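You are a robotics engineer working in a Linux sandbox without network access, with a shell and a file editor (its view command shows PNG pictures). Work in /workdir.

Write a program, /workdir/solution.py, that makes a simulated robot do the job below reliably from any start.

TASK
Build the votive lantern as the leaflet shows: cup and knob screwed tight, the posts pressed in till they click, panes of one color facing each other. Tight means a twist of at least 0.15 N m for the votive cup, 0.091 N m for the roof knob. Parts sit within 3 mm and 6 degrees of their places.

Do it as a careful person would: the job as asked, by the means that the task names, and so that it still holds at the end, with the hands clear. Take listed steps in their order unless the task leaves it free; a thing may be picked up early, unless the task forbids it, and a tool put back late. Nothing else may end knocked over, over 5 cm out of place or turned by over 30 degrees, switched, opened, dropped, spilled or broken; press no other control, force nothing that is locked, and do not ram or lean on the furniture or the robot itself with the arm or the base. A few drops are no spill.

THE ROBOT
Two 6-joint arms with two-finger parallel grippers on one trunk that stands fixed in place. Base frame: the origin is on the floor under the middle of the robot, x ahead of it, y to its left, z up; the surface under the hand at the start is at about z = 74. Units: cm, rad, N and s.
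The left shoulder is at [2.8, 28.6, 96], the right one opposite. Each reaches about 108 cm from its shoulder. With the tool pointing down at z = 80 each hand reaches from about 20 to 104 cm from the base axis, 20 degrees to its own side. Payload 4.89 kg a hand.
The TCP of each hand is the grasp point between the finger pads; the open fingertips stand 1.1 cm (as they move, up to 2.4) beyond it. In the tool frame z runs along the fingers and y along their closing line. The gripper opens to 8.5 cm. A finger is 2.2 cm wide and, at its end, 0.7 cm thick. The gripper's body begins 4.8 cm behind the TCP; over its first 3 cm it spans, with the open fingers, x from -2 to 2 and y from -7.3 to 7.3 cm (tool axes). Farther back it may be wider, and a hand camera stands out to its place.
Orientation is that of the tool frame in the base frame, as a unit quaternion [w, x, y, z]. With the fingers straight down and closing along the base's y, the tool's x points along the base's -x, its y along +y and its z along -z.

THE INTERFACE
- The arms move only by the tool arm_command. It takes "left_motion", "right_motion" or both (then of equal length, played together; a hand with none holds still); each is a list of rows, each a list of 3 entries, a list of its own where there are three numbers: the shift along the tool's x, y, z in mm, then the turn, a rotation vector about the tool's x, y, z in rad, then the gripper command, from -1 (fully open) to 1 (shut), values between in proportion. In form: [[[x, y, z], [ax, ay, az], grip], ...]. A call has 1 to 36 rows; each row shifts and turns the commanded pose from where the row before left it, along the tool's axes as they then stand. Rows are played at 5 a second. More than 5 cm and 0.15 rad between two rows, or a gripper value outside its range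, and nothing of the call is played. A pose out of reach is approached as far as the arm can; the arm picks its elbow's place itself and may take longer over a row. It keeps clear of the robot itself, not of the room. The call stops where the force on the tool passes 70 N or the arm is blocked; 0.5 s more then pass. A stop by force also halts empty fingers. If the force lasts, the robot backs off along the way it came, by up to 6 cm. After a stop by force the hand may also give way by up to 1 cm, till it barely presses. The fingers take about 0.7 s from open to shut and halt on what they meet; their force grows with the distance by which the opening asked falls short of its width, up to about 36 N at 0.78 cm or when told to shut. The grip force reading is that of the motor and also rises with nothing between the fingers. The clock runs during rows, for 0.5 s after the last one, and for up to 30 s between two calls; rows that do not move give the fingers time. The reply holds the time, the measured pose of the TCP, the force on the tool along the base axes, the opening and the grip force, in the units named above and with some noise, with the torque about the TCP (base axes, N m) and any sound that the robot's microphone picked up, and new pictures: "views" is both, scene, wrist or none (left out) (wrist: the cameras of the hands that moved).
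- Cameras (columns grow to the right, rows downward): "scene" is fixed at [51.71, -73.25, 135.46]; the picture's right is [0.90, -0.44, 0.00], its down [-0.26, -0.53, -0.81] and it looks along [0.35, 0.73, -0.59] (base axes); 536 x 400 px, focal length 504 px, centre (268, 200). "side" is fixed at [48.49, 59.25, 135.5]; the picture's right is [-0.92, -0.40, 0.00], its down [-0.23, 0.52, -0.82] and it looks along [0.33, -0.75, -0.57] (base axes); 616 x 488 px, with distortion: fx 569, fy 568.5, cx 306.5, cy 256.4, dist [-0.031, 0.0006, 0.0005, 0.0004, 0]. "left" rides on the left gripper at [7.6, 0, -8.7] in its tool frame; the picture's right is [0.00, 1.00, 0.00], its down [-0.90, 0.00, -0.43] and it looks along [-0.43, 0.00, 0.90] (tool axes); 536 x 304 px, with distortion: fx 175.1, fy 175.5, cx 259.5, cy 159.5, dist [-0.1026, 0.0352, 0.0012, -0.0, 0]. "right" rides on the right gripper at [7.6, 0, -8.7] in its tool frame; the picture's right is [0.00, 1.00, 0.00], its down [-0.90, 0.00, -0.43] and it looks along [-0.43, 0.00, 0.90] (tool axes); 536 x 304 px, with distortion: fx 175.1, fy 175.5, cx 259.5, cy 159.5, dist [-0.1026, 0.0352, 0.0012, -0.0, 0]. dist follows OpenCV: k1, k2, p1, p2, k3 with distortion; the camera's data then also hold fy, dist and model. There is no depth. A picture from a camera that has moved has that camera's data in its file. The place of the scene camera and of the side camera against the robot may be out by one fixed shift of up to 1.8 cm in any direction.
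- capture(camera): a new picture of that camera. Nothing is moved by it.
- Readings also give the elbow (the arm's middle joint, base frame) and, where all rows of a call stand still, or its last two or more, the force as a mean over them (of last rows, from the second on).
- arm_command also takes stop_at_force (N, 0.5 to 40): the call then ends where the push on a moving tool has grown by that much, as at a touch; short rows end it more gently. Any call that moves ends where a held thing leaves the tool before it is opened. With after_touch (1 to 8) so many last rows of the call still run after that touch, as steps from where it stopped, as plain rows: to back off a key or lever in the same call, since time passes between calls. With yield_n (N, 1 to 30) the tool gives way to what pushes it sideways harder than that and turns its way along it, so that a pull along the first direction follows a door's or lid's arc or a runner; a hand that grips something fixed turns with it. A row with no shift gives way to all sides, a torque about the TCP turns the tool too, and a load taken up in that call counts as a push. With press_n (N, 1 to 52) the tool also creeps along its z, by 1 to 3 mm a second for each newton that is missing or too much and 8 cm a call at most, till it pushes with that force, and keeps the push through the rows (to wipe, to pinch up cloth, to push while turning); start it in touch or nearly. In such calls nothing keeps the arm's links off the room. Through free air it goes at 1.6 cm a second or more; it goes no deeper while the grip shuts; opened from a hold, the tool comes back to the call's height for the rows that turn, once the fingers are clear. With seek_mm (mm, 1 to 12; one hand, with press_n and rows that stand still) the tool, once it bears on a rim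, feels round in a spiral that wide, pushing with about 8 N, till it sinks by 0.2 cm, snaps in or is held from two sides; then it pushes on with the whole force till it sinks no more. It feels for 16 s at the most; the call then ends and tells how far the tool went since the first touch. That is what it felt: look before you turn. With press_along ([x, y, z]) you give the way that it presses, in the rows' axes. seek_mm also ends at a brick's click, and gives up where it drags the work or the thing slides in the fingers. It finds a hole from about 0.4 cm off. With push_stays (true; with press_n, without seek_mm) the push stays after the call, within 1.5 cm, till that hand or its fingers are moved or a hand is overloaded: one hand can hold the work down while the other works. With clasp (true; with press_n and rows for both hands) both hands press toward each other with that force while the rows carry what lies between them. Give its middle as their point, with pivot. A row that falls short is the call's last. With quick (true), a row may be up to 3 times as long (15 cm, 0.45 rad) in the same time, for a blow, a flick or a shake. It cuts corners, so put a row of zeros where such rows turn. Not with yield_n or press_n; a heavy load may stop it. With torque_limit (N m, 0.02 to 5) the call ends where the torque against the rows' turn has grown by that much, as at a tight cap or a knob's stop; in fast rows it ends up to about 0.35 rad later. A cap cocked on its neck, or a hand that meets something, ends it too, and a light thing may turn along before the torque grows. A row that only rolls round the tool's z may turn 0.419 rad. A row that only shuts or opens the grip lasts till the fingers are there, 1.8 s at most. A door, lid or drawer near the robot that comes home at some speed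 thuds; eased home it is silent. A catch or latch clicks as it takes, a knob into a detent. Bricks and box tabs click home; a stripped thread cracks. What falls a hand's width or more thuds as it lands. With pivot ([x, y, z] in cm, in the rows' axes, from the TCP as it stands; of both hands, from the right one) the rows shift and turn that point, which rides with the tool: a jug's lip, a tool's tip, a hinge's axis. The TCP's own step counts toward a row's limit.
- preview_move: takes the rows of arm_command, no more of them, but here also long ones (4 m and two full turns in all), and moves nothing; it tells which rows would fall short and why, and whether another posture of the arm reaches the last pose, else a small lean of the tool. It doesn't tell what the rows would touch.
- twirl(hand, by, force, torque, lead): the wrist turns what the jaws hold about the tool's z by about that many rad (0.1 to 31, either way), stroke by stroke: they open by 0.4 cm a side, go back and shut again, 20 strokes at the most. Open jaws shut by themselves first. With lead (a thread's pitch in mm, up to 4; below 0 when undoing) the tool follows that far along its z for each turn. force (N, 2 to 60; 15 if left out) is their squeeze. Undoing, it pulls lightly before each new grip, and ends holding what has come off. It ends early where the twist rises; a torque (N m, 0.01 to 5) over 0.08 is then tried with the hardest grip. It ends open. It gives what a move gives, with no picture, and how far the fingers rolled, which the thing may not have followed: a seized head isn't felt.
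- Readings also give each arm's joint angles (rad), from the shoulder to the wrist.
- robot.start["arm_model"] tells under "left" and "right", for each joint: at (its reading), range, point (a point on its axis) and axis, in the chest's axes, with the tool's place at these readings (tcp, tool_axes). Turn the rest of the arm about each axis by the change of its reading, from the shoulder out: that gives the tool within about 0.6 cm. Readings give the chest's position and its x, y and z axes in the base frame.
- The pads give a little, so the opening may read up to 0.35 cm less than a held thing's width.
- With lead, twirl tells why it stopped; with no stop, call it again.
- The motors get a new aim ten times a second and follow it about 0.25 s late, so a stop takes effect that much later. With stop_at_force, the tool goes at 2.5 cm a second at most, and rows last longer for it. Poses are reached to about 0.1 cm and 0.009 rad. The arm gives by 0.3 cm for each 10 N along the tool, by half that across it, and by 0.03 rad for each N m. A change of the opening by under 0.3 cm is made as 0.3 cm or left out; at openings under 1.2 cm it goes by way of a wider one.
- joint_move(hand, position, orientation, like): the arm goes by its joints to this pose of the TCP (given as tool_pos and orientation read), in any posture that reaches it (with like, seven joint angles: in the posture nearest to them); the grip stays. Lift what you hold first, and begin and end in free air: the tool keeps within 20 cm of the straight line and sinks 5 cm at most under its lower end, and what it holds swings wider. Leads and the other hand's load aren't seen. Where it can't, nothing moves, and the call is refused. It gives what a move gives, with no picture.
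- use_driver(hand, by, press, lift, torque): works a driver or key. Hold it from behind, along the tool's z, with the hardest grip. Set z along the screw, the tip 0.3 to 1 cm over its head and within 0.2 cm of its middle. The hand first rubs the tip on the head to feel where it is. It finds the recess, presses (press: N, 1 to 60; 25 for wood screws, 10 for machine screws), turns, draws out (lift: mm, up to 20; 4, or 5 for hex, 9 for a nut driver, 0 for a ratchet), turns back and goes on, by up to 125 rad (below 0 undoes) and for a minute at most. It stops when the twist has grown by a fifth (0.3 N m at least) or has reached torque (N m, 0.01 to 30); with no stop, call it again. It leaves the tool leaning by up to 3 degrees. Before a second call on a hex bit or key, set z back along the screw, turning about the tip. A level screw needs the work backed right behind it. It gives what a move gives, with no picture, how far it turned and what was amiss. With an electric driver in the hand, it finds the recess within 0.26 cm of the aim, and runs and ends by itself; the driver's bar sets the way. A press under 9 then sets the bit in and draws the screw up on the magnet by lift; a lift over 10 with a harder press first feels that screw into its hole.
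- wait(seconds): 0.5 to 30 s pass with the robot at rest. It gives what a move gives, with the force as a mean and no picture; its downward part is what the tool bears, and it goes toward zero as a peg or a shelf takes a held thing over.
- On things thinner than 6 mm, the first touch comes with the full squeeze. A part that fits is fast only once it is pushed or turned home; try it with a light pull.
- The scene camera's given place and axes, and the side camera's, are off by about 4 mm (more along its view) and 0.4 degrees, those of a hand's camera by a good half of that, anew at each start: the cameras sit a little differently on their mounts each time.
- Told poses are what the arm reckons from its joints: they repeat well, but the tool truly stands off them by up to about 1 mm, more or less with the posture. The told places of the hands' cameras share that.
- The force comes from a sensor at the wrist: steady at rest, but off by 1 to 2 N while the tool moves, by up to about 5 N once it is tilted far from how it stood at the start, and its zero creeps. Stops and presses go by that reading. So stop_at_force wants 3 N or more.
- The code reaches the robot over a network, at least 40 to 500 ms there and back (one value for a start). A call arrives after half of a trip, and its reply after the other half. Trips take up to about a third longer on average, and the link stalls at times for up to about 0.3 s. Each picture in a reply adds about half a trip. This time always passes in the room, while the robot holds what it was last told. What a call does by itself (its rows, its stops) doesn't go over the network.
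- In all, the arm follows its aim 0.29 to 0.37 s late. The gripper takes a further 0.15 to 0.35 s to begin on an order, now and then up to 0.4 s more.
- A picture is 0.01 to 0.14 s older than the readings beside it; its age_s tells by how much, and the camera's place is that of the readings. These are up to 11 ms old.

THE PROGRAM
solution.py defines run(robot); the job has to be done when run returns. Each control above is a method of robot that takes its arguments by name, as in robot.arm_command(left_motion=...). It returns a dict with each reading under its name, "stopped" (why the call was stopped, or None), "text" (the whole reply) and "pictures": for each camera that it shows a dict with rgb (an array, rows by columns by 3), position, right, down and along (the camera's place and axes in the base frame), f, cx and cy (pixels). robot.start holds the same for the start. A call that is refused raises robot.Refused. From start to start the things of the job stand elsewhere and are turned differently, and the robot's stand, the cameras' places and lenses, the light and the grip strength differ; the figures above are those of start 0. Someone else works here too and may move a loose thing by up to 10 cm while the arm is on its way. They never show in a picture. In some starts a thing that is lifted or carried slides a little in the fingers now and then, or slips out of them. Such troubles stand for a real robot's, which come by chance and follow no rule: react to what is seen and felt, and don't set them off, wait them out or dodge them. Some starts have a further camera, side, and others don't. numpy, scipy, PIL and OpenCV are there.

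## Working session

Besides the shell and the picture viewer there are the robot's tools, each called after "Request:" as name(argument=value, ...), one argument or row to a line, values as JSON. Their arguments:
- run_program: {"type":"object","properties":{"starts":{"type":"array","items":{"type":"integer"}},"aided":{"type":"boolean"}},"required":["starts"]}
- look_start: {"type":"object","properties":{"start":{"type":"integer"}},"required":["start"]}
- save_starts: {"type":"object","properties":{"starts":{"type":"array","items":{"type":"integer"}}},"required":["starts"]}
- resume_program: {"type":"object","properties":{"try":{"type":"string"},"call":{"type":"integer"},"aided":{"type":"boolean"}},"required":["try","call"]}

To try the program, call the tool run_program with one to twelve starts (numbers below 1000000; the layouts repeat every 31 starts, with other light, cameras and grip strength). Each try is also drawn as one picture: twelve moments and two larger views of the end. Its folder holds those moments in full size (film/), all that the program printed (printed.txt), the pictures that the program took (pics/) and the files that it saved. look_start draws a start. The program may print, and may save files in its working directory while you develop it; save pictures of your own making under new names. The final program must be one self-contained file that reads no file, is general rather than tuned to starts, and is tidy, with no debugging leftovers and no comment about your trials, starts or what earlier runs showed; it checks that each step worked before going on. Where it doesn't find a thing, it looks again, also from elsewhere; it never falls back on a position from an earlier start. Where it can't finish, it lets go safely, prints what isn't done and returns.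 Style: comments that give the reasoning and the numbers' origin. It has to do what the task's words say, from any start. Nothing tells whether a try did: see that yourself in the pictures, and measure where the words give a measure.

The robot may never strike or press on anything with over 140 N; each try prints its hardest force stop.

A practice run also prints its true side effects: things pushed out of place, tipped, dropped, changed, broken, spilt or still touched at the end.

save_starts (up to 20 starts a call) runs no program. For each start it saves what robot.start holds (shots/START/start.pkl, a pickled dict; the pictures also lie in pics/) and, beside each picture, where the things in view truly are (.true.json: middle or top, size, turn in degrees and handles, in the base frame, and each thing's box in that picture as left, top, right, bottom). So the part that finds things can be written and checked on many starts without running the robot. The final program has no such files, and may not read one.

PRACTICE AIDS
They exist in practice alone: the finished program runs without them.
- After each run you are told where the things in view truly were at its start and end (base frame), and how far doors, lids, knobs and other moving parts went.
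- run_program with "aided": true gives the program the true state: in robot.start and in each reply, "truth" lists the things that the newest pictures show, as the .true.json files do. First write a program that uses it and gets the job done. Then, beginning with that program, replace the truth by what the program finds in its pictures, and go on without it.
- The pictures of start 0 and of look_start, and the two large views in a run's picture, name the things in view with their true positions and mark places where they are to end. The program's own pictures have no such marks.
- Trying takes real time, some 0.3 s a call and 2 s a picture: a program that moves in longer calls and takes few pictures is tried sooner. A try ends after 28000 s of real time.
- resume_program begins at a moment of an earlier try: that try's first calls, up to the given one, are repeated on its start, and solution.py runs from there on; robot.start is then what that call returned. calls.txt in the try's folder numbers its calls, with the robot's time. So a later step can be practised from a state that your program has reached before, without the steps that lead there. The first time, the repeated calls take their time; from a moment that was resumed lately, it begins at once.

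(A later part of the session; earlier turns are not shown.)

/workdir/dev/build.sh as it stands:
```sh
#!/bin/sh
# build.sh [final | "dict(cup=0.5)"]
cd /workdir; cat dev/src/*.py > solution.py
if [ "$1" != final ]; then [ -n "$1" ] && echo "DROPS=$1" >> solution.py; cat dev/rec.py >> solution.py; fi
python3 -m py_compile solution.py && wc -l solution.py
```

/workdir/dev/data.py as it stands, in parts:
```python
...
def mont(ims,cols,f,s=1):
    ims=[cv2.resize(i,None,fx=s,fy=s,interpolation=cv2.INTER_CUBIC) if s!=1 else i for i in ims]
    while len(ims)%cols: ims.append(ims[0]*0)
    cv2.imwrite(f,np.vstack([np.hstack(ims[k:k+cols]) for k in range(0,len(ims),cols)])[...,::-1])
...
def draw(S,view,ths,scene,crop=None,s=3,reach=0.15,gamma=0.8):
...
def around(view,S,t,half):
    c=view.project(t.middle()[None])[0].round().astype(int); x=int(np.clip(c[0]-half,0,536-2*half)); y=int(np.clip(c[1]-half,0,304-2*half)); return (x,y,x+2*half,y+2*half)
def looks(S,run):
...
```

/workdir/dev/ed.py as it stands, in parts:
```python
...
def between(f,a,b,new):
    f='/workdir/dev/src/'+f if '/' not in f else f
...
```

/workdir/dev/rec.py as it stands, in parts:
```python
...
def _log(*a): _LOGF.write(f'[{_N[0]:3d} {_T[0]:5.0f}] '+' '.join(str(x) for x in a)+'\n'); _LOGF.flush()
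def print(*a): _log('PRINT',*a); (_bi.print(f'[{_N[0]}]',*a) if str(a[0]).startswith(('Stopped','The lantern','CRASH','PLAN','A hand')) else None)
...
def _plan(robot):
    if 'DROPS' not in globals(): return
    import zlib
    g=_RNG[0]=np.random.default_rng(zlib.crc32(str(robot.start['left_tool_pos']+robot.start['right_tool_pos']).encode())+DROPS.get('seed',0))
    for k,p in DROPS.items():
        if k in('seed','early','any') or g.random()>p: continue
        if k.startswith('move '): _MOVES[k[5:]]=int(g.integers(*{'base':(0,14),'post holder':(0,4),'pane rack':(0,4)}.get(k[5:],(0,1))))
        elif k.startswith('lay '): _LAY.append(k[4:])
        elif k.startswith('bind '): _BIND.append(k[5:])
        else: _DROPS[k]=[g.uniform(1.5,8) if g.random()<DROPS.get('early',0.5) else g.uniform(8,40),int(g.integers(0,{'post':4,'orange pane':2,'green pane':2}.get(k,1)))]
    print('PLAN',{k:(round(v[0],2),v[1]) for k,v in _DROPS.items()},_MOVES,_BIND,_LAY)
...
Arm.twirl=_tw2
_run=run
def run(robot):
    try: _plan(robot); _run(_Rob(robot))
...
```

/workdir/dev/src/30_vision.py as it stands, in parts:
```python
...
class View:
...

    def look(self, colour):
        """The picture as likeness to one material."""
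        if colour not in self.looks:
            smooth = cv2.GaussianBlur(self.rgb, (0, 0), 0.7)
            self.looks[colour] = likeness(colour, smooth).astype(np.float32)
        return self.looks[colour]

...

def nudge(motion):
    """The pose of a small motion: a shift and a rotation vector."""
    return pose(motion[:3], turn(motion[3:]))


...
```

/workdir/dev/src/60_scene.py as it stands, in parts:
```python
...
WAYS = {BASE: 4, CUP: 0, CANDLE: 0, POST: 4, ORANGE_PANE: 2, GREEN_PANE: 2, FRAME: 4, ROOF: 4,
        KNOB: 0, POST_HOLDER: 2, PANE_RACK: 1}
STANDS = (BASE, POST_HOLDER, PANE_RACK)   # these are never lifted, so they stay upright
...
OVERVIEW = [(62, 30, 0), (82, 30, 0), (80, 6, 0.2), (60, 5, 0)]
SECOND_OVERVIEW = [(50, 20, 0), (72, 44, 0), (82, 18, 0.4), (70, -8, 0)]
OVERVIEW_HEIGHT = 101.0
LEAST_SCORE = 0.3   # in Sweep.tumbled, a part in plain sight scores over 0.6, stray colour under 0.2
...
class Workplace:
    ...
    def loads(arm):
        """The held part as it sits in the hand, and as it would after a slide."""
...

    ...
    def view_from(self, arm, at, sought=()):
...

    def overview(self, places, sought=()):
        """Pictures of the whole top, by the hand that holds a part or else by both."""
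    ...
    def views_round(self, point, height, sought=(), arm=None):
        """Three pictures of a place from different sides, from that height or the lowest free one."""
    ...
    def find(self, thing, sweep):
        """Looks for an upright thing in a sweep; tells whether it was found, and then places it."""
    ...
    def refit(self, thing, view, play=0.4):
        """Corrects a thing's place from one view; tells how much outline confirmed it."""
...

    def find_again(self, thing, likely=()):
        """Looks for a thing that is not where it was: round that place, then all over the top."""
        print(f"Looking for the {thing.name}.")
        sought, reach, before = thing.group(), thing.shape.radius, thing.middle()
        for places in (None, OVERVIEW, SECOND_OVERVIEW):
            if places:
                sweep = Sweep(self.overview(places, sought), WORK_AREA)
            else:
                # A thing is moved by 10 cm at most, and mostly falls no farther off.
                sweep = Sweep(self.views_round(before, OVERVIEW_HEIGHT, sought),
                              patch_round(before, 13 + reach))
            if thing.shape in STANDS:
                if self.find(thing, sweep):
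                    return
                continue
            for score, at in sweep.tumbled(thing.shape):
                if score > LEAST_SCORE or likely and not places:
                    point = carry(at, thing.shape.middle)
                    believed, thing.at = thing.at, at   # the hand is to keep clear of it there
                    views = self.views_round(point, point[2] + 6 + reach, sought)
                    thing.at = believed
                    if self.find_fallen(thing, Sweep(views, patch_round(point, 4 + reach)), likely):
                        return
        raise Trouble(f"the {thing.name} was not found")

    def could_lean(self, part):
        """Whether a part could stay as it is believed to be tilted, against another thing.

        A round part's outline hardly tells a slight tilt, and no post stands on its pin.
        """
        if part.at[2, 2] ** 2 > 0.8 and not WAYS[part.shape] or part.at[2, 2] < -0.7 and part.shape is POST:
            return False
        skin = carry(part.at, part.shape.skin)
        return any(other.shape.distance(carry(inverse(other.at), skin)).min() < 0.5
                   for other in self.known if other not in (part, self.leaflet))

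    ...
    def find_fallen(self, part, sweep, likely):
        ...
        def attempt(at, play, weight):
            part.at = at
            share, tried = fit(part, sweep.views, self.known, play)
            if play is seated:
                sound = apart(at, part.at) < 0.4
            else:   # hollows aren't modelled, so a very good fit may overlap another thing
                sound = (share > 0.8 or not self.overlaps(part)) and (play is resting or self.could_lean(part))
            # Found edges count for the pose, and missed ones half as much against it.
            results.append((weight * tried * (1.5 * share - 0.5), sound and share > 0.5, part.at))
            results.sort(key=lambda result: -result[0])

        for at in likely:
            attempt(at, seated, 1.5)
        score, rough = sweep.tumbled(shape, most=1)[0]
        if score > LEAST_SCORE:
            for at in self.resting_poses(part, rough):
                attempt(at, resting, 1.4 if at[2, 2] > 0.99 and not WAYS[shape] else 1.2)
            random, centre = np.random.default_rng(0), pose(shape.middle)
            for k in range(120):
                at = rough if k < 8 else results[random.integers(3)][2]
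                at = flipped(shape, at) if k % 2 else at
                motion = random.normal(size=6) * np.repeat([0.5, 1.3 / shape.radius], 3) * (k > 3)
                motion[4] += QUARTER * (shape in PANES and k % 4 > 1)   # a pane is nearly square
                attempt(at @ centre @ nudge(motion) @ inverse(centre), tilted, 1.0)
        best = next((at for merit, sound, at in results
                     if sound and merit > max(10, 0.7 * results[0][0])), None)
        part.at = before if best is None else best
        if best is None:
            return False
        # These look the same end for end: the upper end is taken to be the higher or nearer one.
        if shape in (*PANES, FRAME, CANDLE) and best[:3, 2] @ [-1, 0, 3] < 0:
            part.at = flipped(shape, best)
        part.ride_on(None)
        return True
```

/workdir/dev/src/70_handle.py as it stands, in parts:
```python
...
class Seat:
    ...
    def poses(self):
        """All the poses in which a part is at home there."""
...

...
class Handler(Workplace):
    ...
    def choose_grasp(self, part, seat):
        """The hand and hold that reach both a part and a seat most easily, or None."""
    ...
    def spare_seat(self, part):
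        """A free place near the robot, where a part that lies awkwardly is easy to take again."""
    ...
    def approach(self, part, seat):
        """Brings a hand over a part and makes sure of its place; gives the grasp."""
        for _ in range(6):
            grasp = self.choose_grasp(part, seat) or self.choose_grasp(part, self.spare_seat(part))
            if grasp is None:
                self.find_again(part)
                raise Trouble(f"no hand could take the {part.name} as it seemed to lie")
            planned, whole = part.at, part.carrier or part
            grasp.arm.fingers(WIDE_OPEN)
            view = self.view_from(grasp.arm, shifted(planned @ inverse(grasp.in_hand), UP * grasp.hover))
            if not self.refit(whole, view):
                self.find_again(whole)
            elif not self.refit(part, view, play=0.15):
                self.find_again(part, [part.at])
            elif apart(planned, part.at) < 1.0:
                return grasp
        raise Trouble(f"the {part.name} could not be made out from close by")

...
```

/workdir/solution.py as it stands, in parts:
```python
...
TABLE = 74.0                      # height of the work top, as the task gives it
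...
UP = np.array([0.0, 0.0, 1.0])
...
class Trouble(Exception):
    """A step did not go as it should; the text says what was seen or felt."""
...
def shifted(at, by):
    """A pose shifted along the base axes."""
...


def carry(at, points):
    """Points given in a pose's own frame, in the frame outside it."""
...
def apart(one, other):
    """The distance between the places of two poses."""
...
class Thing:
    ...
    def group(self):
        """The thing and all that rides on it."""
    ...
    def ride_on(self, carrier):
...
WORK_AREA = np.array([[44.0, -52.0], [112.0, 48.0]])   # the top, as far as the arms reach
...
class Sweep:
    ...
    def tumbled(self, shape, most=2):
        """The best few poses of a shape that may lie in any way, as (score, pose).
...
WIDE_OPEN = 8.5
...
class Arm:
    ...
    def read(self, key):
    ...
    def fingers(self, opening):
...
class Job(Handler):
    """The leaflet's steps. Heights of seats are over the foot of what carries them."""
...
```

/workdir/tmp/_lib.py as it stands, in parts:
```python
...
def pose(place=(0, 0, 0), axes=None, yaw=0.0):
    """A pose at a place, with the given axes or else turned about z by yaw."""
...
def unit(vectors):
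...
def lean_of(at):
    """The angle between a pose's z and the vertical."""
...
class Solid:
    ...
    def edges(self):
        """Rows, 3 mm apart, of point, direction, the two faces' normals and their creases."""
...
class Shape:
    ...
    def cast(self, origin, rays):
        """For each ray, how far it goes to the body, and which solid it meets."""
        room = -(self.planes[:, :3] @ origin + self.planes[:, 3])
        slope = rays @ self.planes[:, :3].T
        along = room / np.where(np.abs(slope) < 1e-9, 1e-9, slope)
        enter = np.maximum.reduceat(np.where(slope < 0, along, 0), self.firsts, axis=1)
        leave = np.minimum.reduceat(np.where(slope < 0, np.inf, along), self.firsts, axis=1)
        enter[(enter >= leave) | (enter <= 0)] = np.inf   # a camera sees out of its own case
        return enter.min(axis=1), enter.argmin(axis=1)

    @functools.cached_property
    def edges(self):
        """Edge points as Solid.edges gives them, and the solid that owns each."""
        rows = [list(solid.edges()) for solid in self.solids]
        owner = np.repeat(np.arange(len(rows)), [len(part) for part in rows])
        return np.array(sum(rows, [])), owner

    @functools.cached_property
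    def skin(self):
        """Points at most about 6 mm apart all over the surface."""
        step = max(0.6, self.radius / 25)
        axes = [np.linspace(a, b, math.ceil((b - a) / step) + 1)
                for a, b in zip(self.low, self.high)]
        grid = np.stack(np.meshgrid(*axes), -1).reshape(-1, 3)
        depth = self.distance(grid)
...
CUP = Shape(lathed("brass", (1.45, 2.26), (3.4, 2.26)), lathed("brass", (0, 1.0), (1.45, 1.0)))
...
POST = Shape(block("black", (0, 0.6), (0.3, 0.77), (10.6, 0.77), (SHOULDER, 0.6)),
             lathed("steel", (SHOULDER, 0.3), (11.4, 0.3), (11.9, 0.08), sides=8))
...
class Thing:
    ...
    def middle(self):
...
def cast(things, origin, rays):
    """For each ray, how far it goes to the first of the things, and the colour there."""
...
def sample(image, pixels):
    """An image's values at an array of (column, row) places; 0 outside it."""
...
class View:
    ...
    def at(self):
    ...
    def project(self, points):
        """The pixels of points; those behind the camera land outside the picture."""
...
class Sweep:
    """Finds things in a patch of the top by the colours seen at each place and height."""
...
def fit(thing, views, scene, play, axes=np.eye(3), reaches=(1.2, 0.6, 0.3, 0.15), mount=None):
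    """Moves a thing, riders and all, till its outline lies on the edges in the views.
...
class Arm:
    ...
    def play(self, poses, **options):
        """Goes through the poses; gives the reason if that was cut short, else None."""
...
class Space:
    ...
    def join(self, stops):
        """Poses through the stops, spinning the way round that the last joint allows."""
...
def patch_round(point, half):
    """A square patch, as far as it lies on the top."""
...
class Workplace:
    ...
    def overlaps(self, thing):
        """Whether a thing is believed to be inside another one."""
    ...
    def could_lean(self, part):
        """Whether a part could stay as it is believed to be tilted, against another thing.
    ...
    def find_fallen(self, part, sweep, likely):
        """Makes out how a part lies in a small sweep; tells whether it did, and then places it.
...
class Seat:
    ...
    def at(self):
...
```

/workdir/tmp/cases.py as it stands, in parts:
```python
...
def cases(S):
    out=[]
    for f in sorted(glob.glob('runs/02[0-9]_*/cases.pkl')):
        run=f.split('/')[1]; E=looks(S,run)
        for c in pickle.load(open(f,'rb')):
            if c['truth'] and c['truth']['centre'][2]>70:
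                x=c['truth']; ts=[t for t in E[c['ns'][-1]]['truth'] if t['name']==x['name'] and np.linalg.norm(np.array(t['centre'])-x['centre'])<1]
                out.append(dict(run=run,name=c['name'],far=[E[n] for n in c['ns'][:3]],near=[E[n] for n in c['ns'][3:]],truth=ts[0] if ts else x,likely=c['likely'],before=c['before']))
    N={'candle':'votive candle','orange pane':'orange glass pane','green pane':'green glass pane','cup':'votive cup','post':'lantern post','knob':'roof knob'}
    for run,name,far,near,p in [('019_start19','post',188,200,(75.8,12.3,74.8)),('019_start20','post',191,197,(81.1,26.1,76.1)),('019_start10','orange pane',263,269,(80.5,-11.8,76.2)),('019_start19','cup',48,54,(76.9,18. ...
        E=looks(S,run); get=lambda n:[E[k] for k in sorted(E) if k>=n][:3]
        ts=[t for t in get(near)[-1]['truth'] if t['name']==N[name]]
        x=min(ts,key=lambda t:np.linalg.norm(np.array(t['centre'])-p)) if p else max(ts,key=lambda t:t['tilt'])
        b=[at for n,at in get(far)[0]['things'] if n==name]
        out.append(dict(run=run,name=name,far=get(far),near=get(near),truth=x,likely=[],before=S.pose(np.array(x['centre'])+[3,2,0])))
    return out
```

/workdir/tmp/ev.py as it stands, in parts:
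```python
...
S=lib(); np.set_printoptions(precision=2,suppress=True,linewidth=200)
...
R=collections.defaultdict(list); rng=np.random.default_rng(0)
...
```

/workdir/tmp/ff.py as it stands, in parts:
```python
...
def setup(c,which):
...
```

```bash
cd /workdir; export OMP_NUM_THREADS=1; cat > tmp/t.py <<'E'
import sys; sys.path.insert(0,'tmp'); from ff import *
C=cases(S); ims=[]
for a in sys.argv[1:]:
    r,n=a.split(':'); c=[c for c in C if c['run'][1:3]+'s'+c['run'][9:]==r and c['near'][0]['n']==int(n)][0]; p=np.array(c['truth']['centre'])
    w,part,V=setup(c,'near'); part.at=S.pose(p-[0,0,1.7]); print(S.fit(part,V,w.known,(.5,.5,0,0,0,0)),part.middle()-p)
    for v in V: ims.append(draw(S,v,[part],w.known,around(v,S,part,33),6))
mont(ims,3,'tmp/a.png')
E
python3 tmp/t.py 21s27:113 21s27:143
```

```text
(np.float64(0.7055555555555556), 180) [-0.09  0.08 -0.  ]
(np.float64(0.651685393258427), 178) [-0.04  0.11 -0.  ]
```

View /workdir/tmp/a.png

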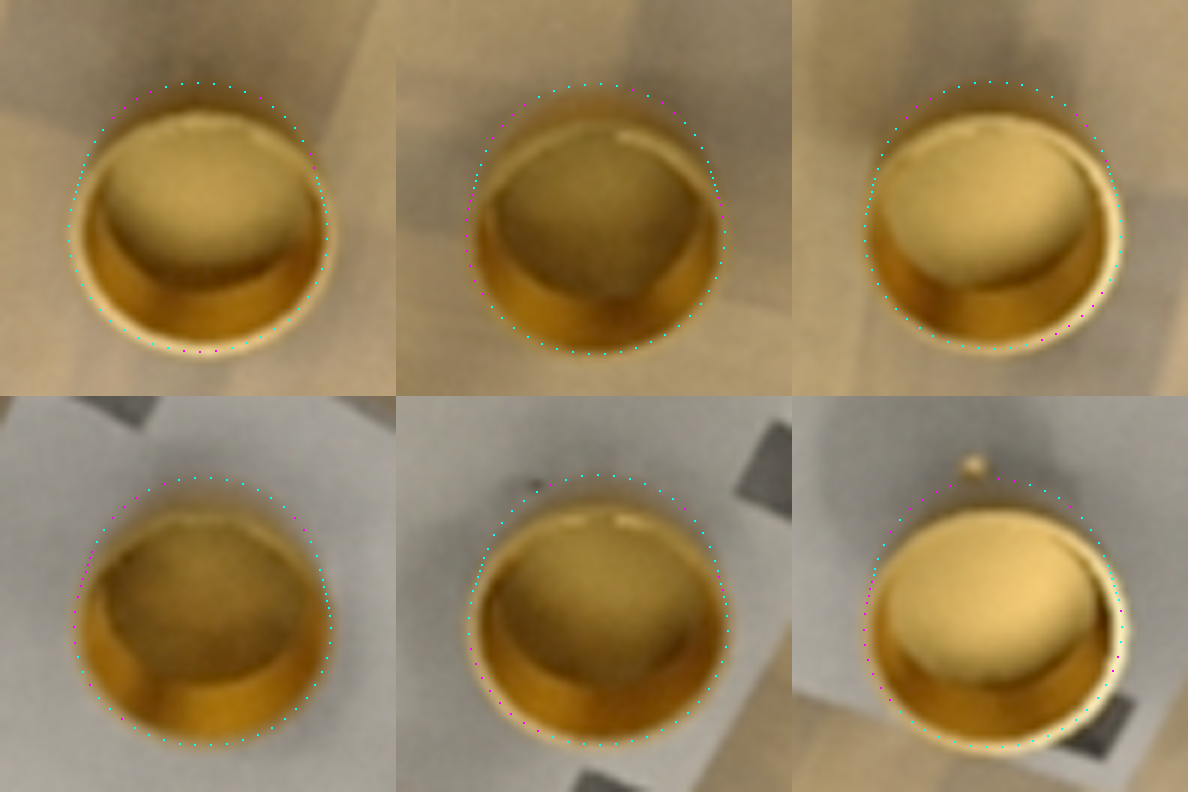

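```bash
cd /workdir; export OMP_NUM_THREADS=1; cat > tmp/t.py <<'E'
import sys; sys.path.insert(0,'tmp'); from ff import *
def g(c):
    w,part,V=setup(c,'near'); p=np.array(c['truth']['centre']); R=[]; f0=S.fit
    def f(t,v,k,play):
        r=f0(t,v,k,play); m=r[1]*(1.5*r[0]-.5); up=t.at[2,2]>0.999 and play[2]==0
        if r[0]>.5 and (r[0]>.8 or not w.overlaps(t)) and (play[2]==0 or w.could_lean(t)) or up: R.append((up,round(m*(1 if up or play[2] else 1.2)),round(float(r[0]),2),round(math.degrees(S.lean_of(t.at)))))
        return r
    S.fit=f; ok=w.find_fallen(part,S.Sweep(V,S.patch_round(p+[.5,.5,0],4+part.shape.radius)),[]); S.fit=f0
    u=max([r[1:] for r in R if r[0]]); o=max([r[1:] for r in R if not r[0]] or [(0,)])
    return f"{c['name']} {c['truth']['tilt']} up {u} other {o} ratio {o[0]/max(u[0],1):.2f}"
import multiprocessing as mp
with mp.Pool(2) as P: print('\n'.join(sorted(P.map(g,[c for c in cases(S) if c['name'] in('cup','knob','candle')],1))))
E
python3 tmp/t.py
```

```text
candle 0 up (172, 0.88, 0) other (92, 0.6, 33) ratio 0.53
candle 0 up (173, 0.84, 0) other (0,) ratio 0.00
candle 0 up (174, 0.84, 0) other (78, 0.56, 150) ratio 0.45
candle 0 up (183, 0.87, 0) other (0,) ratio 0.00
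candle 0 up (192, 0.89, 0) other (0,) ratio 0.00
candle 0 up (198, 0.91, 0) other (93, 0.61, 153) ratio 0.47
candle 0 up (208, 0.94, 0) other (0,) ratio 0.00
candle 48 up (8, 0.36, 0) other (202, 0.96, 136) ratio 25.25
candle 91 up (0, 0.33, 0) other (206, 0.85, 90) ratio 206.00
cup 0 up (100, 0.71, 0) other (136, 0.72, 54) ratio 1.36
cup 0 up (103, 0.72, 0) other (118, 0.68, 54) ratio 1.15
cup 0 up (106, 0.73, 0) other (117, 0.73, 124) ratio 1.10
cup 0 up (114, 0.76, 0) other (118, 0.68, 54) ratio 1.04
cup 0 up (115, 0.76, 0) other (121, 0.69, 54) ratio 1.05
cup 0 up (117, 0.77, 0) other (126, 0.7, 54) ratio 1.08
cup 0 up (120, 0.78, 0) other (136, 0.73, 54) ratio 1.13
cup 0 up (138, 0.84, 0) other (131, 0.72, 54) ratio 0.95
cup 0 up (142, 0.86, 0) other (133, 0.73, 54) ratio 0.94
cup 0 up (68, 0.58, 0) other (130, 0.7, 54) ratio 1.91
cup 0 up (73, 0.6, 0) other (109, 0.72, 33) ratio 1.49
cup 0 up (97, 0.69, 0) other (91, 0.6, 54) ratio 0.94
cup 54 up (81, 0.63, 0) other (118, 0.66, 54) ratio 1.46
cup 57 up (89, 0.69, 0) other (150, 0.88, 54) ratio 1.69
cup 87 up (63, 0.57, 0) other (108, 0.62, 90) ratio 1.71
cup 90 up (37, 0.47, 0) other (151, 0.73, 90) ratio 4.08
knob 0 up (102, 0.87, 0) other (61, 0.6, 180) ratio 0.60
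knob 0 up (112, 0.93, 0) other (77, 0.67, 180) ratio 0.69
knob 0 up (120, 0.97, 0) other (81, 0.69, 180) ratio 0.68
knob 90 up (35, 0.52, 0) other (134, 0.95, 90) ratio 3.83
knob 90 up (42, 0.56, 0) other (127, 0.89, 90) ratio 3.02
knob 90 up (60, 0.65, 0) other (149, 0.99, 90) ratio 2.48
```

```bash
cd /workdir; export OMP_NUM_THREADS=1; cat > tmp/e.py <<'E'
import sys; sys.path.insert(0,'dev'); from ed import *
between('60_scene.py','    def find_again(self','    def could_lean','''    def find_again(self, thing, likely=()):
        """Looks for a thing that is not where it was: round that place, then all over the top.

        One that stood on the top has been shifted and will still stand. A part that was
        dropped may lie in any way, but most often in one of the likely poses.
        """
        print(f"Looking for the {thing.name}.")
        sought, reach, before = thing.group(), thing.shape.radius, thing.middle()
        stood = not likely and lean_of(thing.at) < 0.02 and abs(thing.at[2, 3] - TABLE) < 0.1
        for places in (None, OVERVIEW, SECOND_OVERVIEW):
            if places:
                sweep = Sweep(self.overview(places, sought), WORK_AREA)
            else:
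                # A thing is moved by 10 cm at most, and mostly falls no farther off.
                sweep = Sweep(self.views_round(before, OVERVIEW_HEIGHT, sought),
                              patch_round(before, 13 + reach))
            if stood and self.find(thing, sweep):
                return
            for score, at in [] if thing.shape in STANDS else sweep.tumbled(thing.shape):
                if score > LEAST_SCORE:
                    point = carry(at, thing.shape.middle)
                    believed, thing.at = thing.at, at   # the hand is to keep clear of it there
                    views = self.views_round(point, point[2] + 6 + reach, sought)
                    thing.at = believed
                    if self.find_fallen(thing, Sweep(views, patch_round(point, 4 + reach)), likely):
                        return
            # A thin part that stands among others like it makes no mark in a sweep.
            if likely and not places and self.find_fallen(thing, sweep, likely):
                return
        raise Trouble(f"the {thing.name} was not found")

''')
between('70_handle.py','        for _ in range(6):\n            grasp = self.choose_grasp','        raise Trouble(f"the {part.name} could not be made out','''        confirmed = False   # glare can hide a part that other pictures have just shown there
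        for _ in range(6):
            grasp = self.choose_grasp(part, seat) or self.choose_grasp(part, self.spare_seat(part))
            if grasp is None:
                self.find_again(part, [part.at])
                raise Trouble(f"no hand could take the {part.name} as it seemed to lie")
            planned, whole = part.at, part.carrier or part
            grasp.arm.fingers(WIDE_OPEN)
            view = self.view_from(grasp.arm, shifted(planned @ inverse(grasp.in_hand), UP * grasp.hover))
            if not (self.refit(whole, view) or confirmed):
                self.find_again(whole)
            elif not (self.refit(part, view, play=0.15) or confirmed):
                self.find_again(part, [part.at])
            elif apart(planned, part.at) < 1.0:
                return grasp
            confirmed = apart(planned, part.at) < 0.5
''')
sub('dev/rec.py',"if k in('seed','early','any')","if k in('seed','early','any','only')")
sub('dev/rec.py',"_run=run\n",'''def _all(j): return [j.base,j.holder,j.rack,*j.posts,*j.panes,j.cup,j.candle,j.frame,j.roof,j.knob,j.leaflet]
_steps=Job.steps
def _st(j):
    L=_steps(j); first=0
    if 'STATE' in globals():
        import base64; d=_pk.loads(base64.b64decode(STATE)); T=_all(j); first=d['k']; _N[0]=d['n']
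        for t,(at,c) in zip(T,d['things']): t.at=at; t.ride_on(None if c is None else T[c])
        j.known=[T[i] for i in d['known']]; j.busy=None if d['busy'] is None else j.arms[d['busy']]
        for a,v in zip(j.arms,d['arms']): a.aim,a.asked,a.clicks,a.camera.mount,a.camera.wood=v
    def w(k,f):
        def g():
            T=_all(j); _log('STEP',k,L[k][0])
            _pk.dump(dict(k=k,n=_N[0],things=[(t.at,T.index(t.carrier) if t.carrier else None) for t in T],known=[T.index(t) for t in j.known],busy=j.arms.index(j.busy) if j.busy else None,arms=[(a.aim,a.asked,a.clicks,a.camera.mount,a.camera.wood) for a in j.arms]),open(f'state{k}.pkl','wb')); f()
        return g
    return [(n,w(k,f)) for k,(n,f) in enumerate(L)][first:first+globals().get('DROPS',{}).get('only',99)]
Job.steps=_st
_run=run
''')
E
python3 tmp/e.py; cat > dev/resume.sh <<'E'
#!/bin/sh
# resume.sh run step "DROPS"  -> builds solution.py for resume_program, prints the call number
cd /workdir; sh dev/build.sh "$3" >/dev/null
python3 -c "
import base64,pickle
b=open('runs/$1/state$2.pkl','rb').read(); open('solution.py','a').write('\nSTATE=%r\n'%base64.b64encode(b).decode()); print('call',pickle.loads(b)['n'])"
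E
sh dev/build.sh "{'lay orange pane':1,'lay knob':1,'seed':1}"
```

```text
1914 solution.py
```

Request:
run_program(
  starts=[29,30],
  aided=true,
)

```text
start 29: the program ran to its end; ended at 1652 s after 588 calls; force stops 0; side effects: none; picture: runs/022_start29/film.png
truly, at the start (base frame, cm): lantern base middle [62.9, -1.1, 76.0], turned 116.0 degrees; votive candle middle [64.9, -14.5, 76.1], turned -89.0 degrees; orange glass pane middle [74.6, -27.1, 79.3], turned -83.0 degrees; green glass pane middle [79.0, -26.6, 79.3], turned -83.0 degrees; orange glass pane middle [83.3, -26.1, 79.3], turned -83.0 degrees; green glass pane middle [87.7, -25.6, 79.3], turned -83.0 degrees; lantern top frame middle [92.7, 5.9, 74.6], turned -84.0 degrees; lantern roof middle [90.3, -8.9, 76.8], turned -79.0 degrees; votive cup middle [81.2, 6.2, 75.7], turned 3.0 degrees; lantern post middle [71.0, 22.3, 80.5], turned -18.0 degrees; lantern post middle [75.8, 20.8, 80.5], turned -18.0 degrees; lantern post middle [80.5, 19.2, 80.5], turned -18.0 degrees; lantern post middle [85.3, 17.7, 80.5], turned -18.0 degrees; roof knob middle [79.2, -2.8, 75.0], turned -153.0 degrees; glass pane holder middle [81.2, -26.3, 75.1], turned -83.0 degrees; lantern post holder middle [78.1, 20.0, 75.2], turned -18.0 degrees
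truly, at the end (base frame, cm): lantern base middle [62.9, -1.0, 76.0], turned 116.0 degrees; votive candle middle [62.8, -0.9, 80.8], turned -92.0 degrees; orange glass pane middle [61.0, 2.9, 81.7], turned 26.0 degrees; green glass pane middle [59.0, -2.8, 81.7], turned -64.0 degrees; orange glass pane middle [64.8, -4.8, 81.7], turned 26.0 degrees; green glass pane middle [66.8, 0.9, 81.7], turned -64.0 degrees; lantern top frame middle [62.9, -0.9, 87.3], turned -65.0 degrees; lantern roof middle [62.9, -1.0, 90.1], turned -64.0 degrees; votive cup middle [62.9, -1.0, 78.7], turned 157.0 degrees; lantern post middle [68.6, -3.0, 81.8], turned -65.0 degrees; lantern post middle [64.9, 4.8, 81.8], turned -65.0 degrees; lantern post middle [60.8, -6.7, 81.8], turned -65.0 degrees; lantern post middle [57.1, 1.1, 81.8], turned -65.0 degrees; roof knob middle [62.9, -1.0, 93.0], turned -142.0 degrees
[0] PLAN {} {} [] ['orange pane', 'knob']
[587] The lantern is built.

start 30: the program ran to its end; ended at 1224 s after 475 calls; force stops 0; side effects: none; picture: runs/022_start30/film.png
truly, at the start (base frame, cm): lantern base middle [62.6, 3.1, 76.0], turned 114.0 degrees; votive candle middle [81.2, 1.7, 76.1], turned -149.0 degrees; orange glass pane middle [77.7, -20.0, 79.3], turned -79.0 degrees; green glass pane middle [82.0, -19.1, 79.3], turned -79.0 degrees; orange glass pane middle [86.3, -18.3, 79.3], turned -79.0 degrees; green glass pane middle [90.6, -17.4, 79.3], turned -79.0 degrees; lantern top frame middle [90.9, 19.4, 74.6], turned -94.0 degrees; lantern roof middle [92.0, 0.2, 76.8], turned -172.0 degrees; votive cup middle [68.4, -18.5, 75.7], turned 114.0 degrees; lantern post middle [63.3, 33.6, 80.5], turned -14.0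 degrees; lantern post middle [68.2, 32.4, 80.5], turned -14.0 degrees; lantern post middle [73.0, 31.1, 80.5], turned -14.0 degrees; lantern post middle [77.9, 29.9, 80.5], turned -14.0 degrees; roof knob middle [66.6, 22.4, 75.0], turned 103.0 degrees; lantern post holder middle [70.6, 31.8, 75.2], turned -14.0 degrees
truly, at the end (base frame, cm): lantern base middle [62.6, 3.0, 76.0], turned 113.0 degrees; votive candle middle [62.6, 2.9, 80.8], turned -156.0 degrees; orange glass pane middle [61.0, 6.9, 81.7], turned 23.0 degrees; green glass pane middle [58.7, 1.3, 81.7], turned -67.0 degrees; orange glass pane middle [64.3, -1.0, 81.7], turned 23.0 degrees; green glass pane middle [66.6, 4.7, 81.7], turned -67.0 degrees; lantern top frame middle [62.7, 2.9, 87.3], turned -67.0 degrees; lantern roof middle [62.7, 2.9, 90.1], turned -157.0 degrees; votive cup middle [62.6, 3.0, 78.7], turned 119.0 degrees; lantern post middle [68.3, 0.7, 81.8], turned 23.0 degrees; lantern post middle [64.9, 8.6, 81.8], turned 23.0 degrees; lantern post middle [60.4, -2.6, 81.8], turned 23.0 degrees; lantern post middle [57.0, 5.3, 81.8], turned 23.0 degrees; roof knob middle [62.7, 2.9, 93.0], turned 87.0 degrees; lantern post holder middle [70.6, 31.8, 75.2], turned -14.0 degrees
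[0] PLAN {} {} [] ['orange pane', 'knob']
[474] The lantern is built.
```

```bash
cd /workdir; for r in 29 30; do echo == $r; grep -E "STEP|PRINT|GRASP (or|kn|none)|fallen" runs/022_start$r/trace.txt | sed 's/ cpu.*//; s/  */ /g' | cut -c1-140 | head -44; done
```

```text
== 29
[ 0 0] PRINT PLAN {} {} [] ['orange pane', 'knob']
[ 0 0] STEP 0 finding the parts
[ 31 80] STEP 1 the cup
[ 39 97] PRINT Trouble: the cup slipped out of the left hand.
[ 41 101] PRINT Looking for the cup.
[ 54 133] fallen cup True [77.66 4.29 75.98] axis [-0.56 0.59 0.58] err [ 0.36 -0.31 0.28] yaw 0.0 tilt 54.4/0
[ 70 172] PRINT Looking for the cup.
[ 82 203] fallen cup True [61.26 -0.1 79.84] axis [ 0.47 0.04 -0.88] err [-0.14 -0. 1.14] yaw 0.0 tilt 151.8/0
[ 82 203] GRASP none cup
[ 98 267] PRINT Looking for the cup.
[110 297] fallen cup True [ 53.39 -29.35 75.98] axis [-0.72 -0.37 0.58] err [0.49 0.25 0.28] yaw 0.0 tilt 54.4/0
[126 336] PRINT Looking for the cup.
[138 366] fallen cup True [61.63 -1.48 79.09] axis [-0.62 -0.41 0.67] err [0.33 0.32 0.39] yaw 0.0 tilt 47.9/0
[156 408] PRINT Looking for the cup.
[168 439] fallen cup True [62.15 -2.13 79.05] axis [-0.62 -0.44 0.65] err [0.35 0.37 0.35] yaw 0.0 tilt 49.1/0
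[186 481] PRINT Looking for the cup.
[198 512] fallen cup True [61.39 -1.79 78.69] axis [0. 0. 1.] err [ 0.09 0.11 -0.01] yaw 0.0 tilt 0.0/0
[233 665] PRINT The cup is tight: 0.21 N m.
[237 671] STEP 2 the candle
[253 704] STEP 3 the posts
[278 756] PRINT The post stopped 1.3 cm over its seat; trying again.
[354 916] STEP 4 the orange panes
[354 916] PRINT INJECTED LAY orange pane
[354 916] GRASP orange pane left [ 74.63 -27.14 79.35] w 7.6 z 8 spare lean 0.90 spare 4.0 roll -0.7
[369 964] PRINT Looking for the orange pane.
[382 1002] fallen orange pane True [ 60.21 -29.97 74.15] axis [-1. -0. 0.] err [0.11 0.03 0.05] yaw 0.0 tilt 90.0/90
[382 1002] PRINT LAID orange pane err [0.11 0.03 0.05] yaw 0.0 tilt 90.0/90
[382 1002] GRASP orange pane right [ 60.21 -29.97 74.15] w 7.6 z 8 lean 0.60 spare 52.9 roll -0.0
[397 1044] GRASP orange pane right [ 83.45 -26.05 79.35] w 0.3 z 8.5 lean 0.00 spare 12.7 roll 1.5
[417 1092] STEP 5 the green panes
[451 1179] STEP 6 the frame
[470 1224] STEP 7 the roof
[489 1268] STEP 8 the knob
[489 1268] PRINT INJECTED LAY knob
[489 1268] GRASP knob right [79.08 -2.85 75.03] w 2.55 z 1.4 spare lean 0.75 spare 6.8 roll 1.0
[505 1321] PRINT Looking for the knob.
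[517 1352] fallen knob True [ 56.38 -24.67 75.28] axis [-1. -0.03 -0. ] err [ 0.08 0.13 -0.02] yaw 0.0 tilt 90.0/90
[517 1352] PRINT Looking for the knob.
[529 1389] fallen knob True [ 56.39 -24.67 75.28] axis [-1. -0. -0.] err [ 0.09 0.13 -0.02] yaw 0.0 tilt 90.0/90
[529 1389] PRINT LAID knob err [ 0.09 0.13 -0.02] yaw 0.0 tilt 90.0/90
[529 1389] GRASP knob right [ 56.39 -24.67 75.28] w 2.55 z 1.4 lean 0.75 spare 53.6 roll 0.1
[550 1436] PRINT The knob stopped 0.7 cm over its seat; trying again.
[583 1640] PRINT The knob is tight: 0.15 N m.
[587 1646] PRINT The lantern is built.
== 30
[ 0 0] PRINT PLAN {} {} [] ['orange pane', 'knob']
[ 0 0] STEP 0 finding the parts
[ 31 74] STEP 1 the cup
[ 67 225] PRINT The cup is tight: 0.21 N m.
[ 71 231] STEP 2 the candle
[ 87 262] STEP 3 the posts
[196 479] STEP 4 the orange panes
[196 479] PRINT INJECTED LAY orange pane
[196 479] GRASP orange pane left [ 77.61 -20.12 79.35] w 7.6 z 8 spare lean 0.90 spare 6.5 roll -0.7
[212 519] PRINT Looking for the orange pane.
[225 555] fallen orange pane True [ 63.37 -24.2 74.15] axis [-1. -0. 0.] err [ 0.07 -0.2 0.05] yaw 0.2 tilt 90.0/90
[225 555] PRINT LAID orange pane err [ 0.07 -0.2 0.05] yaw 0.2 tilt 90.0/90
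[225 555] GRASP orange pane right [ 63.37 -24.2 74.15] w 7.6 z 8 lean 0.60 spare 47.8 roll 0.1
[267 622] PRINT The orange pane stopped 5.8 cm over its seat; trying again.
[276 640] GRASP orange pane right [ 86.3 -18.2 79.35] w 0.3 z 8.5 lean 0.00 spare 8.0 roll 1.5
[320 712] STEP 5 the green panes
[354 794] STEP 6 the frame
[375 837] STEP 7 the roof
[393 870] STEP 8 the knob
[393 870] PRINT INJECTED LAY knob
[393 870] GRASP knob left [66.5 22.14 75.02] w 2.55 z 1.4 spare lean 0.75 spare 9.3 roll -0.1
[409 919] PRINT Looking for the knob.
[423 958] fallen knob True [ 63.3 -21.2 75.28] axis [-1. 0.02 -0. ] err [-0. -0.1 -0.02] yaw 0.0 tilt 90.0/90
[423 958] PRINT Looking for the knob.
[435 992] fallen knob True [ 63.36 -21.23 75.28] axis [-1. -0.08 -0. ] err [ 0.06 -0.13 -0.02] yaw 0.0 tilt 90.0/90
[435 992] PRINT LAID knob err [ 0.06 -0.13 -0.02] yaw 0.0 tilt 90.0/90
[435 992] GRASP knob right [ 63.36 -21.23 75.28] w 2.55 z 1.4 lean 0.75 spare 46.3 roll 0.0
[470 1213] PRINT The knob is tight: 0.14 N m.
[474 1218] PRINT The lantern is built.
```

```bash
cd /workdir; export OMP_NUM_THREADS=1; cat > tmp/e.py <<'E'
import sys; sys.path.insert(0,'dev'); from ed import *
sub('/workdir/tmp/cases.py',"('021_start25','cup',49","('022_start29','cup',44,50,(77.3,4.6,75.7)),('022_start29','cup',72,78,(61.4,0,78.7)),('022_start29','cup',100,106,(52.9,-29.6,75.7)),('022_start29','cup',128,134,(61.3,-1.8,78.7)),('022_start29','cup',158,164,(61.8,-2.5,78.7)),('021_start25','cup',49")
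E
python3 tmp/e.py; cat > tmp/t.py <<'E'
import sys; sys.path.insert(0,'tmp'); from ff import *
C=cases(S); ims=[]
for a in sys.argv[1:]:
    r,n=a.split(':'); c=[c for c in C if c['run'][1:3]+'s'+c['run'][9:]==r and c['near'][0]['n']==int(n)][0]; p=np.array(c['truth']['centre'])
    w,part,V=setup(c,'near'); w.find_fallen(part,S.Sweep(V,S.patch_round(p,7)),[])
    for v in V: ims.append(draw(S,v,[part],w.known,around(v,S,part,33),3))
mont(ims,6,'tmp/a.png')
E
python3 tmp/t.py 20s27:137 19s19:54 20s30:198 21s25:55 22s29:50 22s29:78 22s29:106 22s29:134
```

```text
(no output)
```

View /workdir/tmp/a.png

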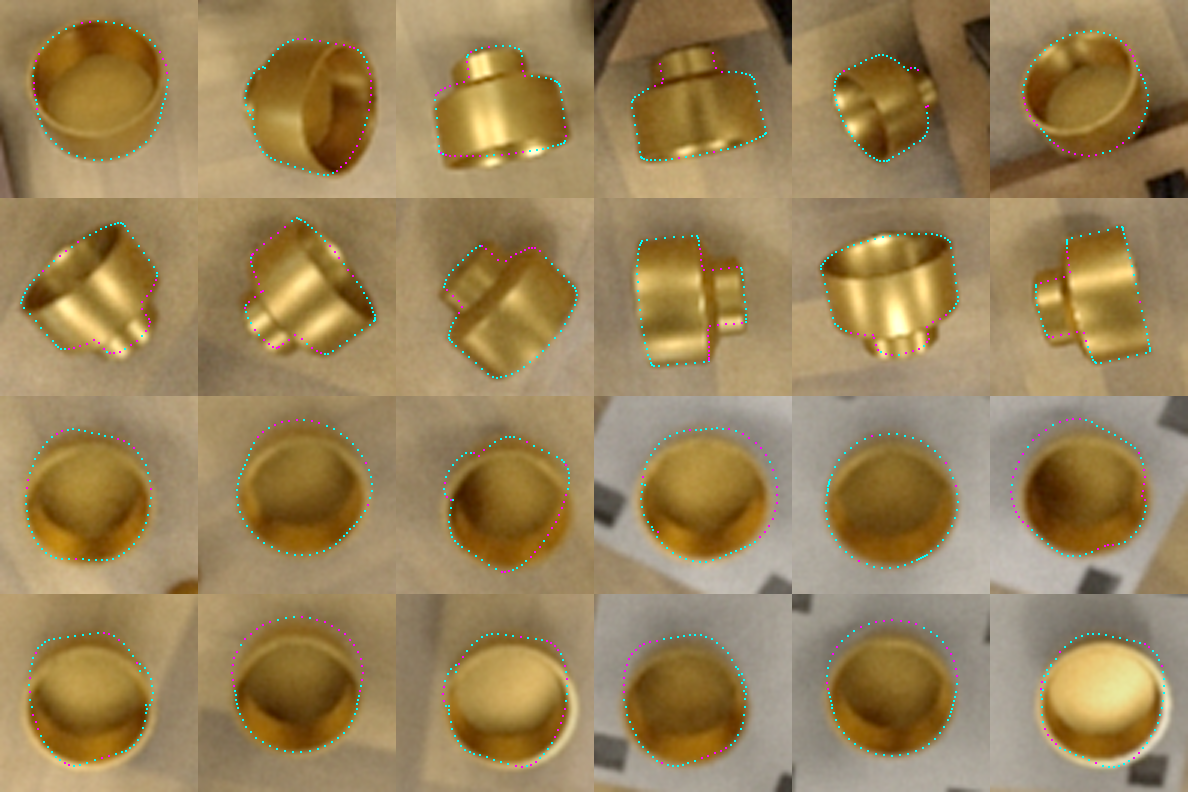

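```bash
cd /workdir; export OMP_NUM_THREADS=1; cat > tmp/t.py <<'E'
import sys; sys.path.insert(0,'tmp'); from ff import *
def edgy(part,views,known):
    rows,_=part.shape.edges; P=S.carry(part.at,rows[:,0]); al,f,s=(rows[:,k]@part.at[:3,:3].T for k in(1,2,3)); out=[]
    for v in views:
        o=v.at[:3,3]; sight=S.unit(P-o); px=v.project(P)
        keep=((f*s).sum(1)<.5)&(np.minimum((f*sight).sum(1),(s*sight).sum(1))<0)&(S.cast([part]+known+[v.hand],o,sight)[0]>np.linalg.norm(P-o,axis=1)-.05)
        inner=((f*sight).sum(1)<0)&((s*sight).sum(1)<0)
        n=S.unit(v.project(P+.01*al)-px)[:,::-1]*[1,-1]
        if 'g' not in v.looks:
            im=np.sqrt(cv2.GaussianBlur(v.rgb.sum(2)/3,(0,0),.8)+20); v.looks['g']=np.dstack([cv2.Sobel(im,-1,1,0),cv2.Sobel(im,-1,0,1)])/8
        g=S.sample(v.looks['g'],px[:,None]+np.arange(-2,2.1,1)[:,None]*n[:,None])
        a=np.abs((g*n[:,None]).sum(2)); m=np.linalg.norm(g,axis=2)
        val=((a/(m+.05))**4).max(1); out.append(np.c_[val,inner][keep])
    out=np.vstack(out); return out[:,0].mean(),(out[out[:,1]>0,0].mean() if out[:,1].any() else 0)
def g(c):
    w,part,V=setup(c,'near'); p=np.array(c['truth']['centre']); R=[]; f0=S.fit
    def f(t,v,k,play):
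        r=f0(t,v,k,play); m=r[1]*(1.5*r[0]-.5); tilt=round(math.degrees(S.lean_of(t.at))); ok=abs(tilt-c['truth']['tilt'])<12 and np.linalg.norm(t.middle()-p)<.45
        if r[0]>.5 and (r[0]>.8 or not w.overlaps(t)) and (play[2]==0 or w.could_lean(t)) or ok and play[2]==0:
            e=edgy(t,v,k); R.append((ok,round(m*e[1]*e[0]*(1.2 if play[2]==0 else 1)),round(m),round(float(e[0]),2),round(float(e[1]),2),tilt))
        return r
    S.fit=f; ok=w.find_fallen(part,S.Sweep(V,S.patch_round(p+[.5,.5,0],4+part.shape.radius)),[]); S.fit=f0
    u=max([r[1:] for r in R if r[0]] or [(0,)]); o=max([r[1:] for r in R if not r[0]] or [(0,)])
    return f"{c['name']} {c['truth']['tilt']} right {u} wrong {o} ratio {o[0]/max(u[0],1):.2f}"
import multiprocessing as mp
with mp.Pool(2) as P: print('\n'.join(sorted(P.map(g,[c for c in cases(S) if c['name'] in('cup',)],1))))
E
python3 tmp/t.py
```

```text
cup 0 right (27, 56, 0.65, 0.63, 0) wrong (34, 92, 0.61, 0.6, 28) ratio 1.26
cup 0 right (31, 63, 0.65, 0.62, 0) wrong (29, 72, 0.63, 0.64, 30) ratio 0.94
cup 0 right (33, 77, 0.63, 0.57, 0) wrong (30, 96, 0.59, 0.53, 32) ratio 0.91
cup 0 right (33, 86, 0.59, 0.54, 0) wrong (18, 124, 0.45, 0.27, 54) ratio 0.55
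cup 0 right (35, 68, 0.65, 0.67, 0) wrong (20, 95, 0.5, 0.35, 54) ratio 0.57
cup 0 right (36, 73, 0.65, 0.64, 0) wrong (20, 105, 0.5, 0.31, 54) ratio 0.56
cup 0 right (37, 73, 0.66, 0.64, 0) wrong (30, 97, 0.62, 0.51, 31) ratio 0.81
cup 0 right (48, 103, 0.65, 0.6, 0) wrong (35, 109, 0.62, 0.52, 28) ratio 0.73
cup 0 right (50, 106, 0.66, 0.6, 0) wrong (34, 102, 0.61, 0.54, 31) ratio 0.68
cup 0 right (52, 114, 0.62, 0.61, 0) wrong (19, 93, 0.48, 0.36, 54) ratio 0.37
cup 0 right (53, 100, 0.64, 0.68, 0) wrong (19, 113, 0.48, 0.29, 54) ratio 0.36
cup 0 right (53, 115, 0.61, 0.63, 0) wrong (16, 101, 0.47, 0.28, 54) ratio 0.30
cup 0 right (55, 120, 0.62, 0.62, 0) wrong (19, 113, 0.46, 0.31, 54) ratio 0.35
cup 0 right (58, 97, 0.67, 0.74, 0) wrong (14, 70, 0.5, 0.34, 54) ratio 0.24
cup 0 right (61, 117, 0.66, 0.65, 0) wrong (25, 105, 0.52, 0.38, 54) ratio 0.41
cup 0 right (70, 138, 0.65, 0.65, 0) wrong (18, 109, 0.48, 0.29, 54) ratio 0.26
cup 0 right (72, 142, 0.64, 0.66, 0) wrong (17, 100, 0.47, 0.29, 54) ratio 0.24
cup 54 right (37, 92, 0.63, 0.53, 54) wrong (25, 81, 0.55, 0.47, 0) ratio 0.68
cup 57 right (44, 150, 0.54, 0.54, 54) wrong (19, 89, 0.43, 0.41, 0) ratio 0.43
cup 87 right (32, 90, 0.54, 0.54, 90) wrong (17, 64, 0.47, 0.49, 54) ratio 0.53
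cup 90 right (51, 126, 0.57, 0.6, 90) wrong (17, 68, 0.44, 0.48, 54) ratio 0.33
```

```bash
cd /workdir; export OMP_NUM_THREADS=1; cat > tmp/e.py <<'E'
import sys; sys.path.insert(0,'dev'); from ed import *
sub('30_vision.py','''def nudge(motion):''','''def sharp_edges(thing, view, others):
    """For each point of a thing's sharp edges that is in sight: how clear an edge runs along there.

    Unlike the outline this includes edges inside it, such as the near rim of the cup.
    """
    origin, rows = view.at[:3, 3], thing.shape.edges[0]
    rows = rows[(rows[:, 2] * rows[:, 3]).sum(1) < 0.5]
    points = carry(thing.at, rows[:, 0])
    pixels = view.project(points)
    normal = unit(view.project(carry(thing.at, rows[:, 0] + 0.01 * rows[:, 1])) - pixels)[:, ::-1] * [1, -1]
    slopes = sample(view.slopes, pixels[:, None] + np.arange(-2, 3)[:, None] * normal[:, None])
    agreement = (slopes * normal[:, None]).sum(2) / (np.linalg.norm(slopes, axis=2) + 0.05)
    in_sight = (cast(others + [view.hand], origin, unit(points - origin))[0]
                > np.linalg.norm(points - origin, axis=1) - 0.05)
    return (agreement ** 4).max(axis=1)[in_sight]


def nudge(motion):''')
sub('30_vision.py','''    def look(self, colour):''','''    @functools.cached_property
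    def slopes(self):
        """The gradient of the picture's brightness."""
        grey = np.sqrt(cv2.GaussianBlur(self.rgb.mean(axis=2), (0, 0), 0.8) + 20)
        return np.dstack(np.gradient(grey)[::-1])

    def look(self, colour):''')
sub('60_scene.py','''            # Found edges count for the pose, and missed ones half as much against it.
            results.append((weight * tried * (1.5 * share - 0.5), sound and share > 0.5, part.at))
''','''            # Found edges count for the pose, and missed ones half as much against it.
            merit = weight * tried * (1.5 * share - 0.5)
            clear = np.concatenate([sharp_edges(part, view, self.known) for view in sweep.views] + [[0]])
            results.append((merit * clear.mean() ** 3, sound and share > 0.5 and merit > 10, part.at))
''')
sub('60_scene.py','''        best = next((at for merit, sound, at in results
                     if sound and merit > max(10, 0.7 * results[0][0])), None)
''','''        best = next((at for merit, sound, at in results if sound and merit > 0.4 * results[0][0]), None)
''')
sub('60_scene.py','''        A round part's outline hardly tells a slight tilt, and no post stands on its pin.
        """
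        if part.at[2, 2] ** 2 > 0.8 and not WAYS[part.shape] or part.at[2, 2] < -0.7 and part.shape is POST:
''','''        The cup mirrors the ground, which hides a moderate tilt; and no post stands on its pin.
        """
        if part.shape is CUP and abs(part.at[2, 2]) > 0.75 or part.shape is POST and part.at[2, 2] < -0.7:
''')
sub('60_scene.py',"attempt(at, resting, 1.4 if at[2, 2] > 0.99 and not WAYS[shape] else 1.2)","attempt(at, resting, 1.3)")
sub('60_scene.py',"attempt(at, seated, 1.5)","attempt(at, seated, 1.8)")
E
python3 tmp/e.py; time python3 tmp/ff.py bad
```

```text
BAD frame       20s27  n110 [80.6 15.7 75.5] tilt 9/0 found True err 0.90 share 0.61 far [(0.85, 0.3), (0.41, 11.4)] near 0.76 cpu 11
ok  green pane  20s29  n135 [ 87.7 -25.5  79.3] tilt 0/0 found True err 0.15 share 0.72 far [(0.39, 2.2), (0.05, 10.4)] near 0.5 cpu 6
BAD green pane  18s2   n271 [ 97.3 -24.6  79.3] tilt 0/0 found True err 0.58 share 0.84 far [(0.78, 1.0), (0.16, 11.2)] near 0.75 cpu 6
80 of 82
real	4m25.953s
user	8m21.973s
sys	0m0.801s
```

```bash
cd /workdir; cp -r dev/src tmp/src_v22; sh dev/build.sh "{'orange pane':.6,'green pane':.4,'post':.4,'cup':.3,'move base':.6,'move post holder':.4,'move pane rack':.4,'move roof':.3,'move frame':.3,'bind knob':.35,'early':.7,'seed':2}"
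```

```text
1938 solution.py
```

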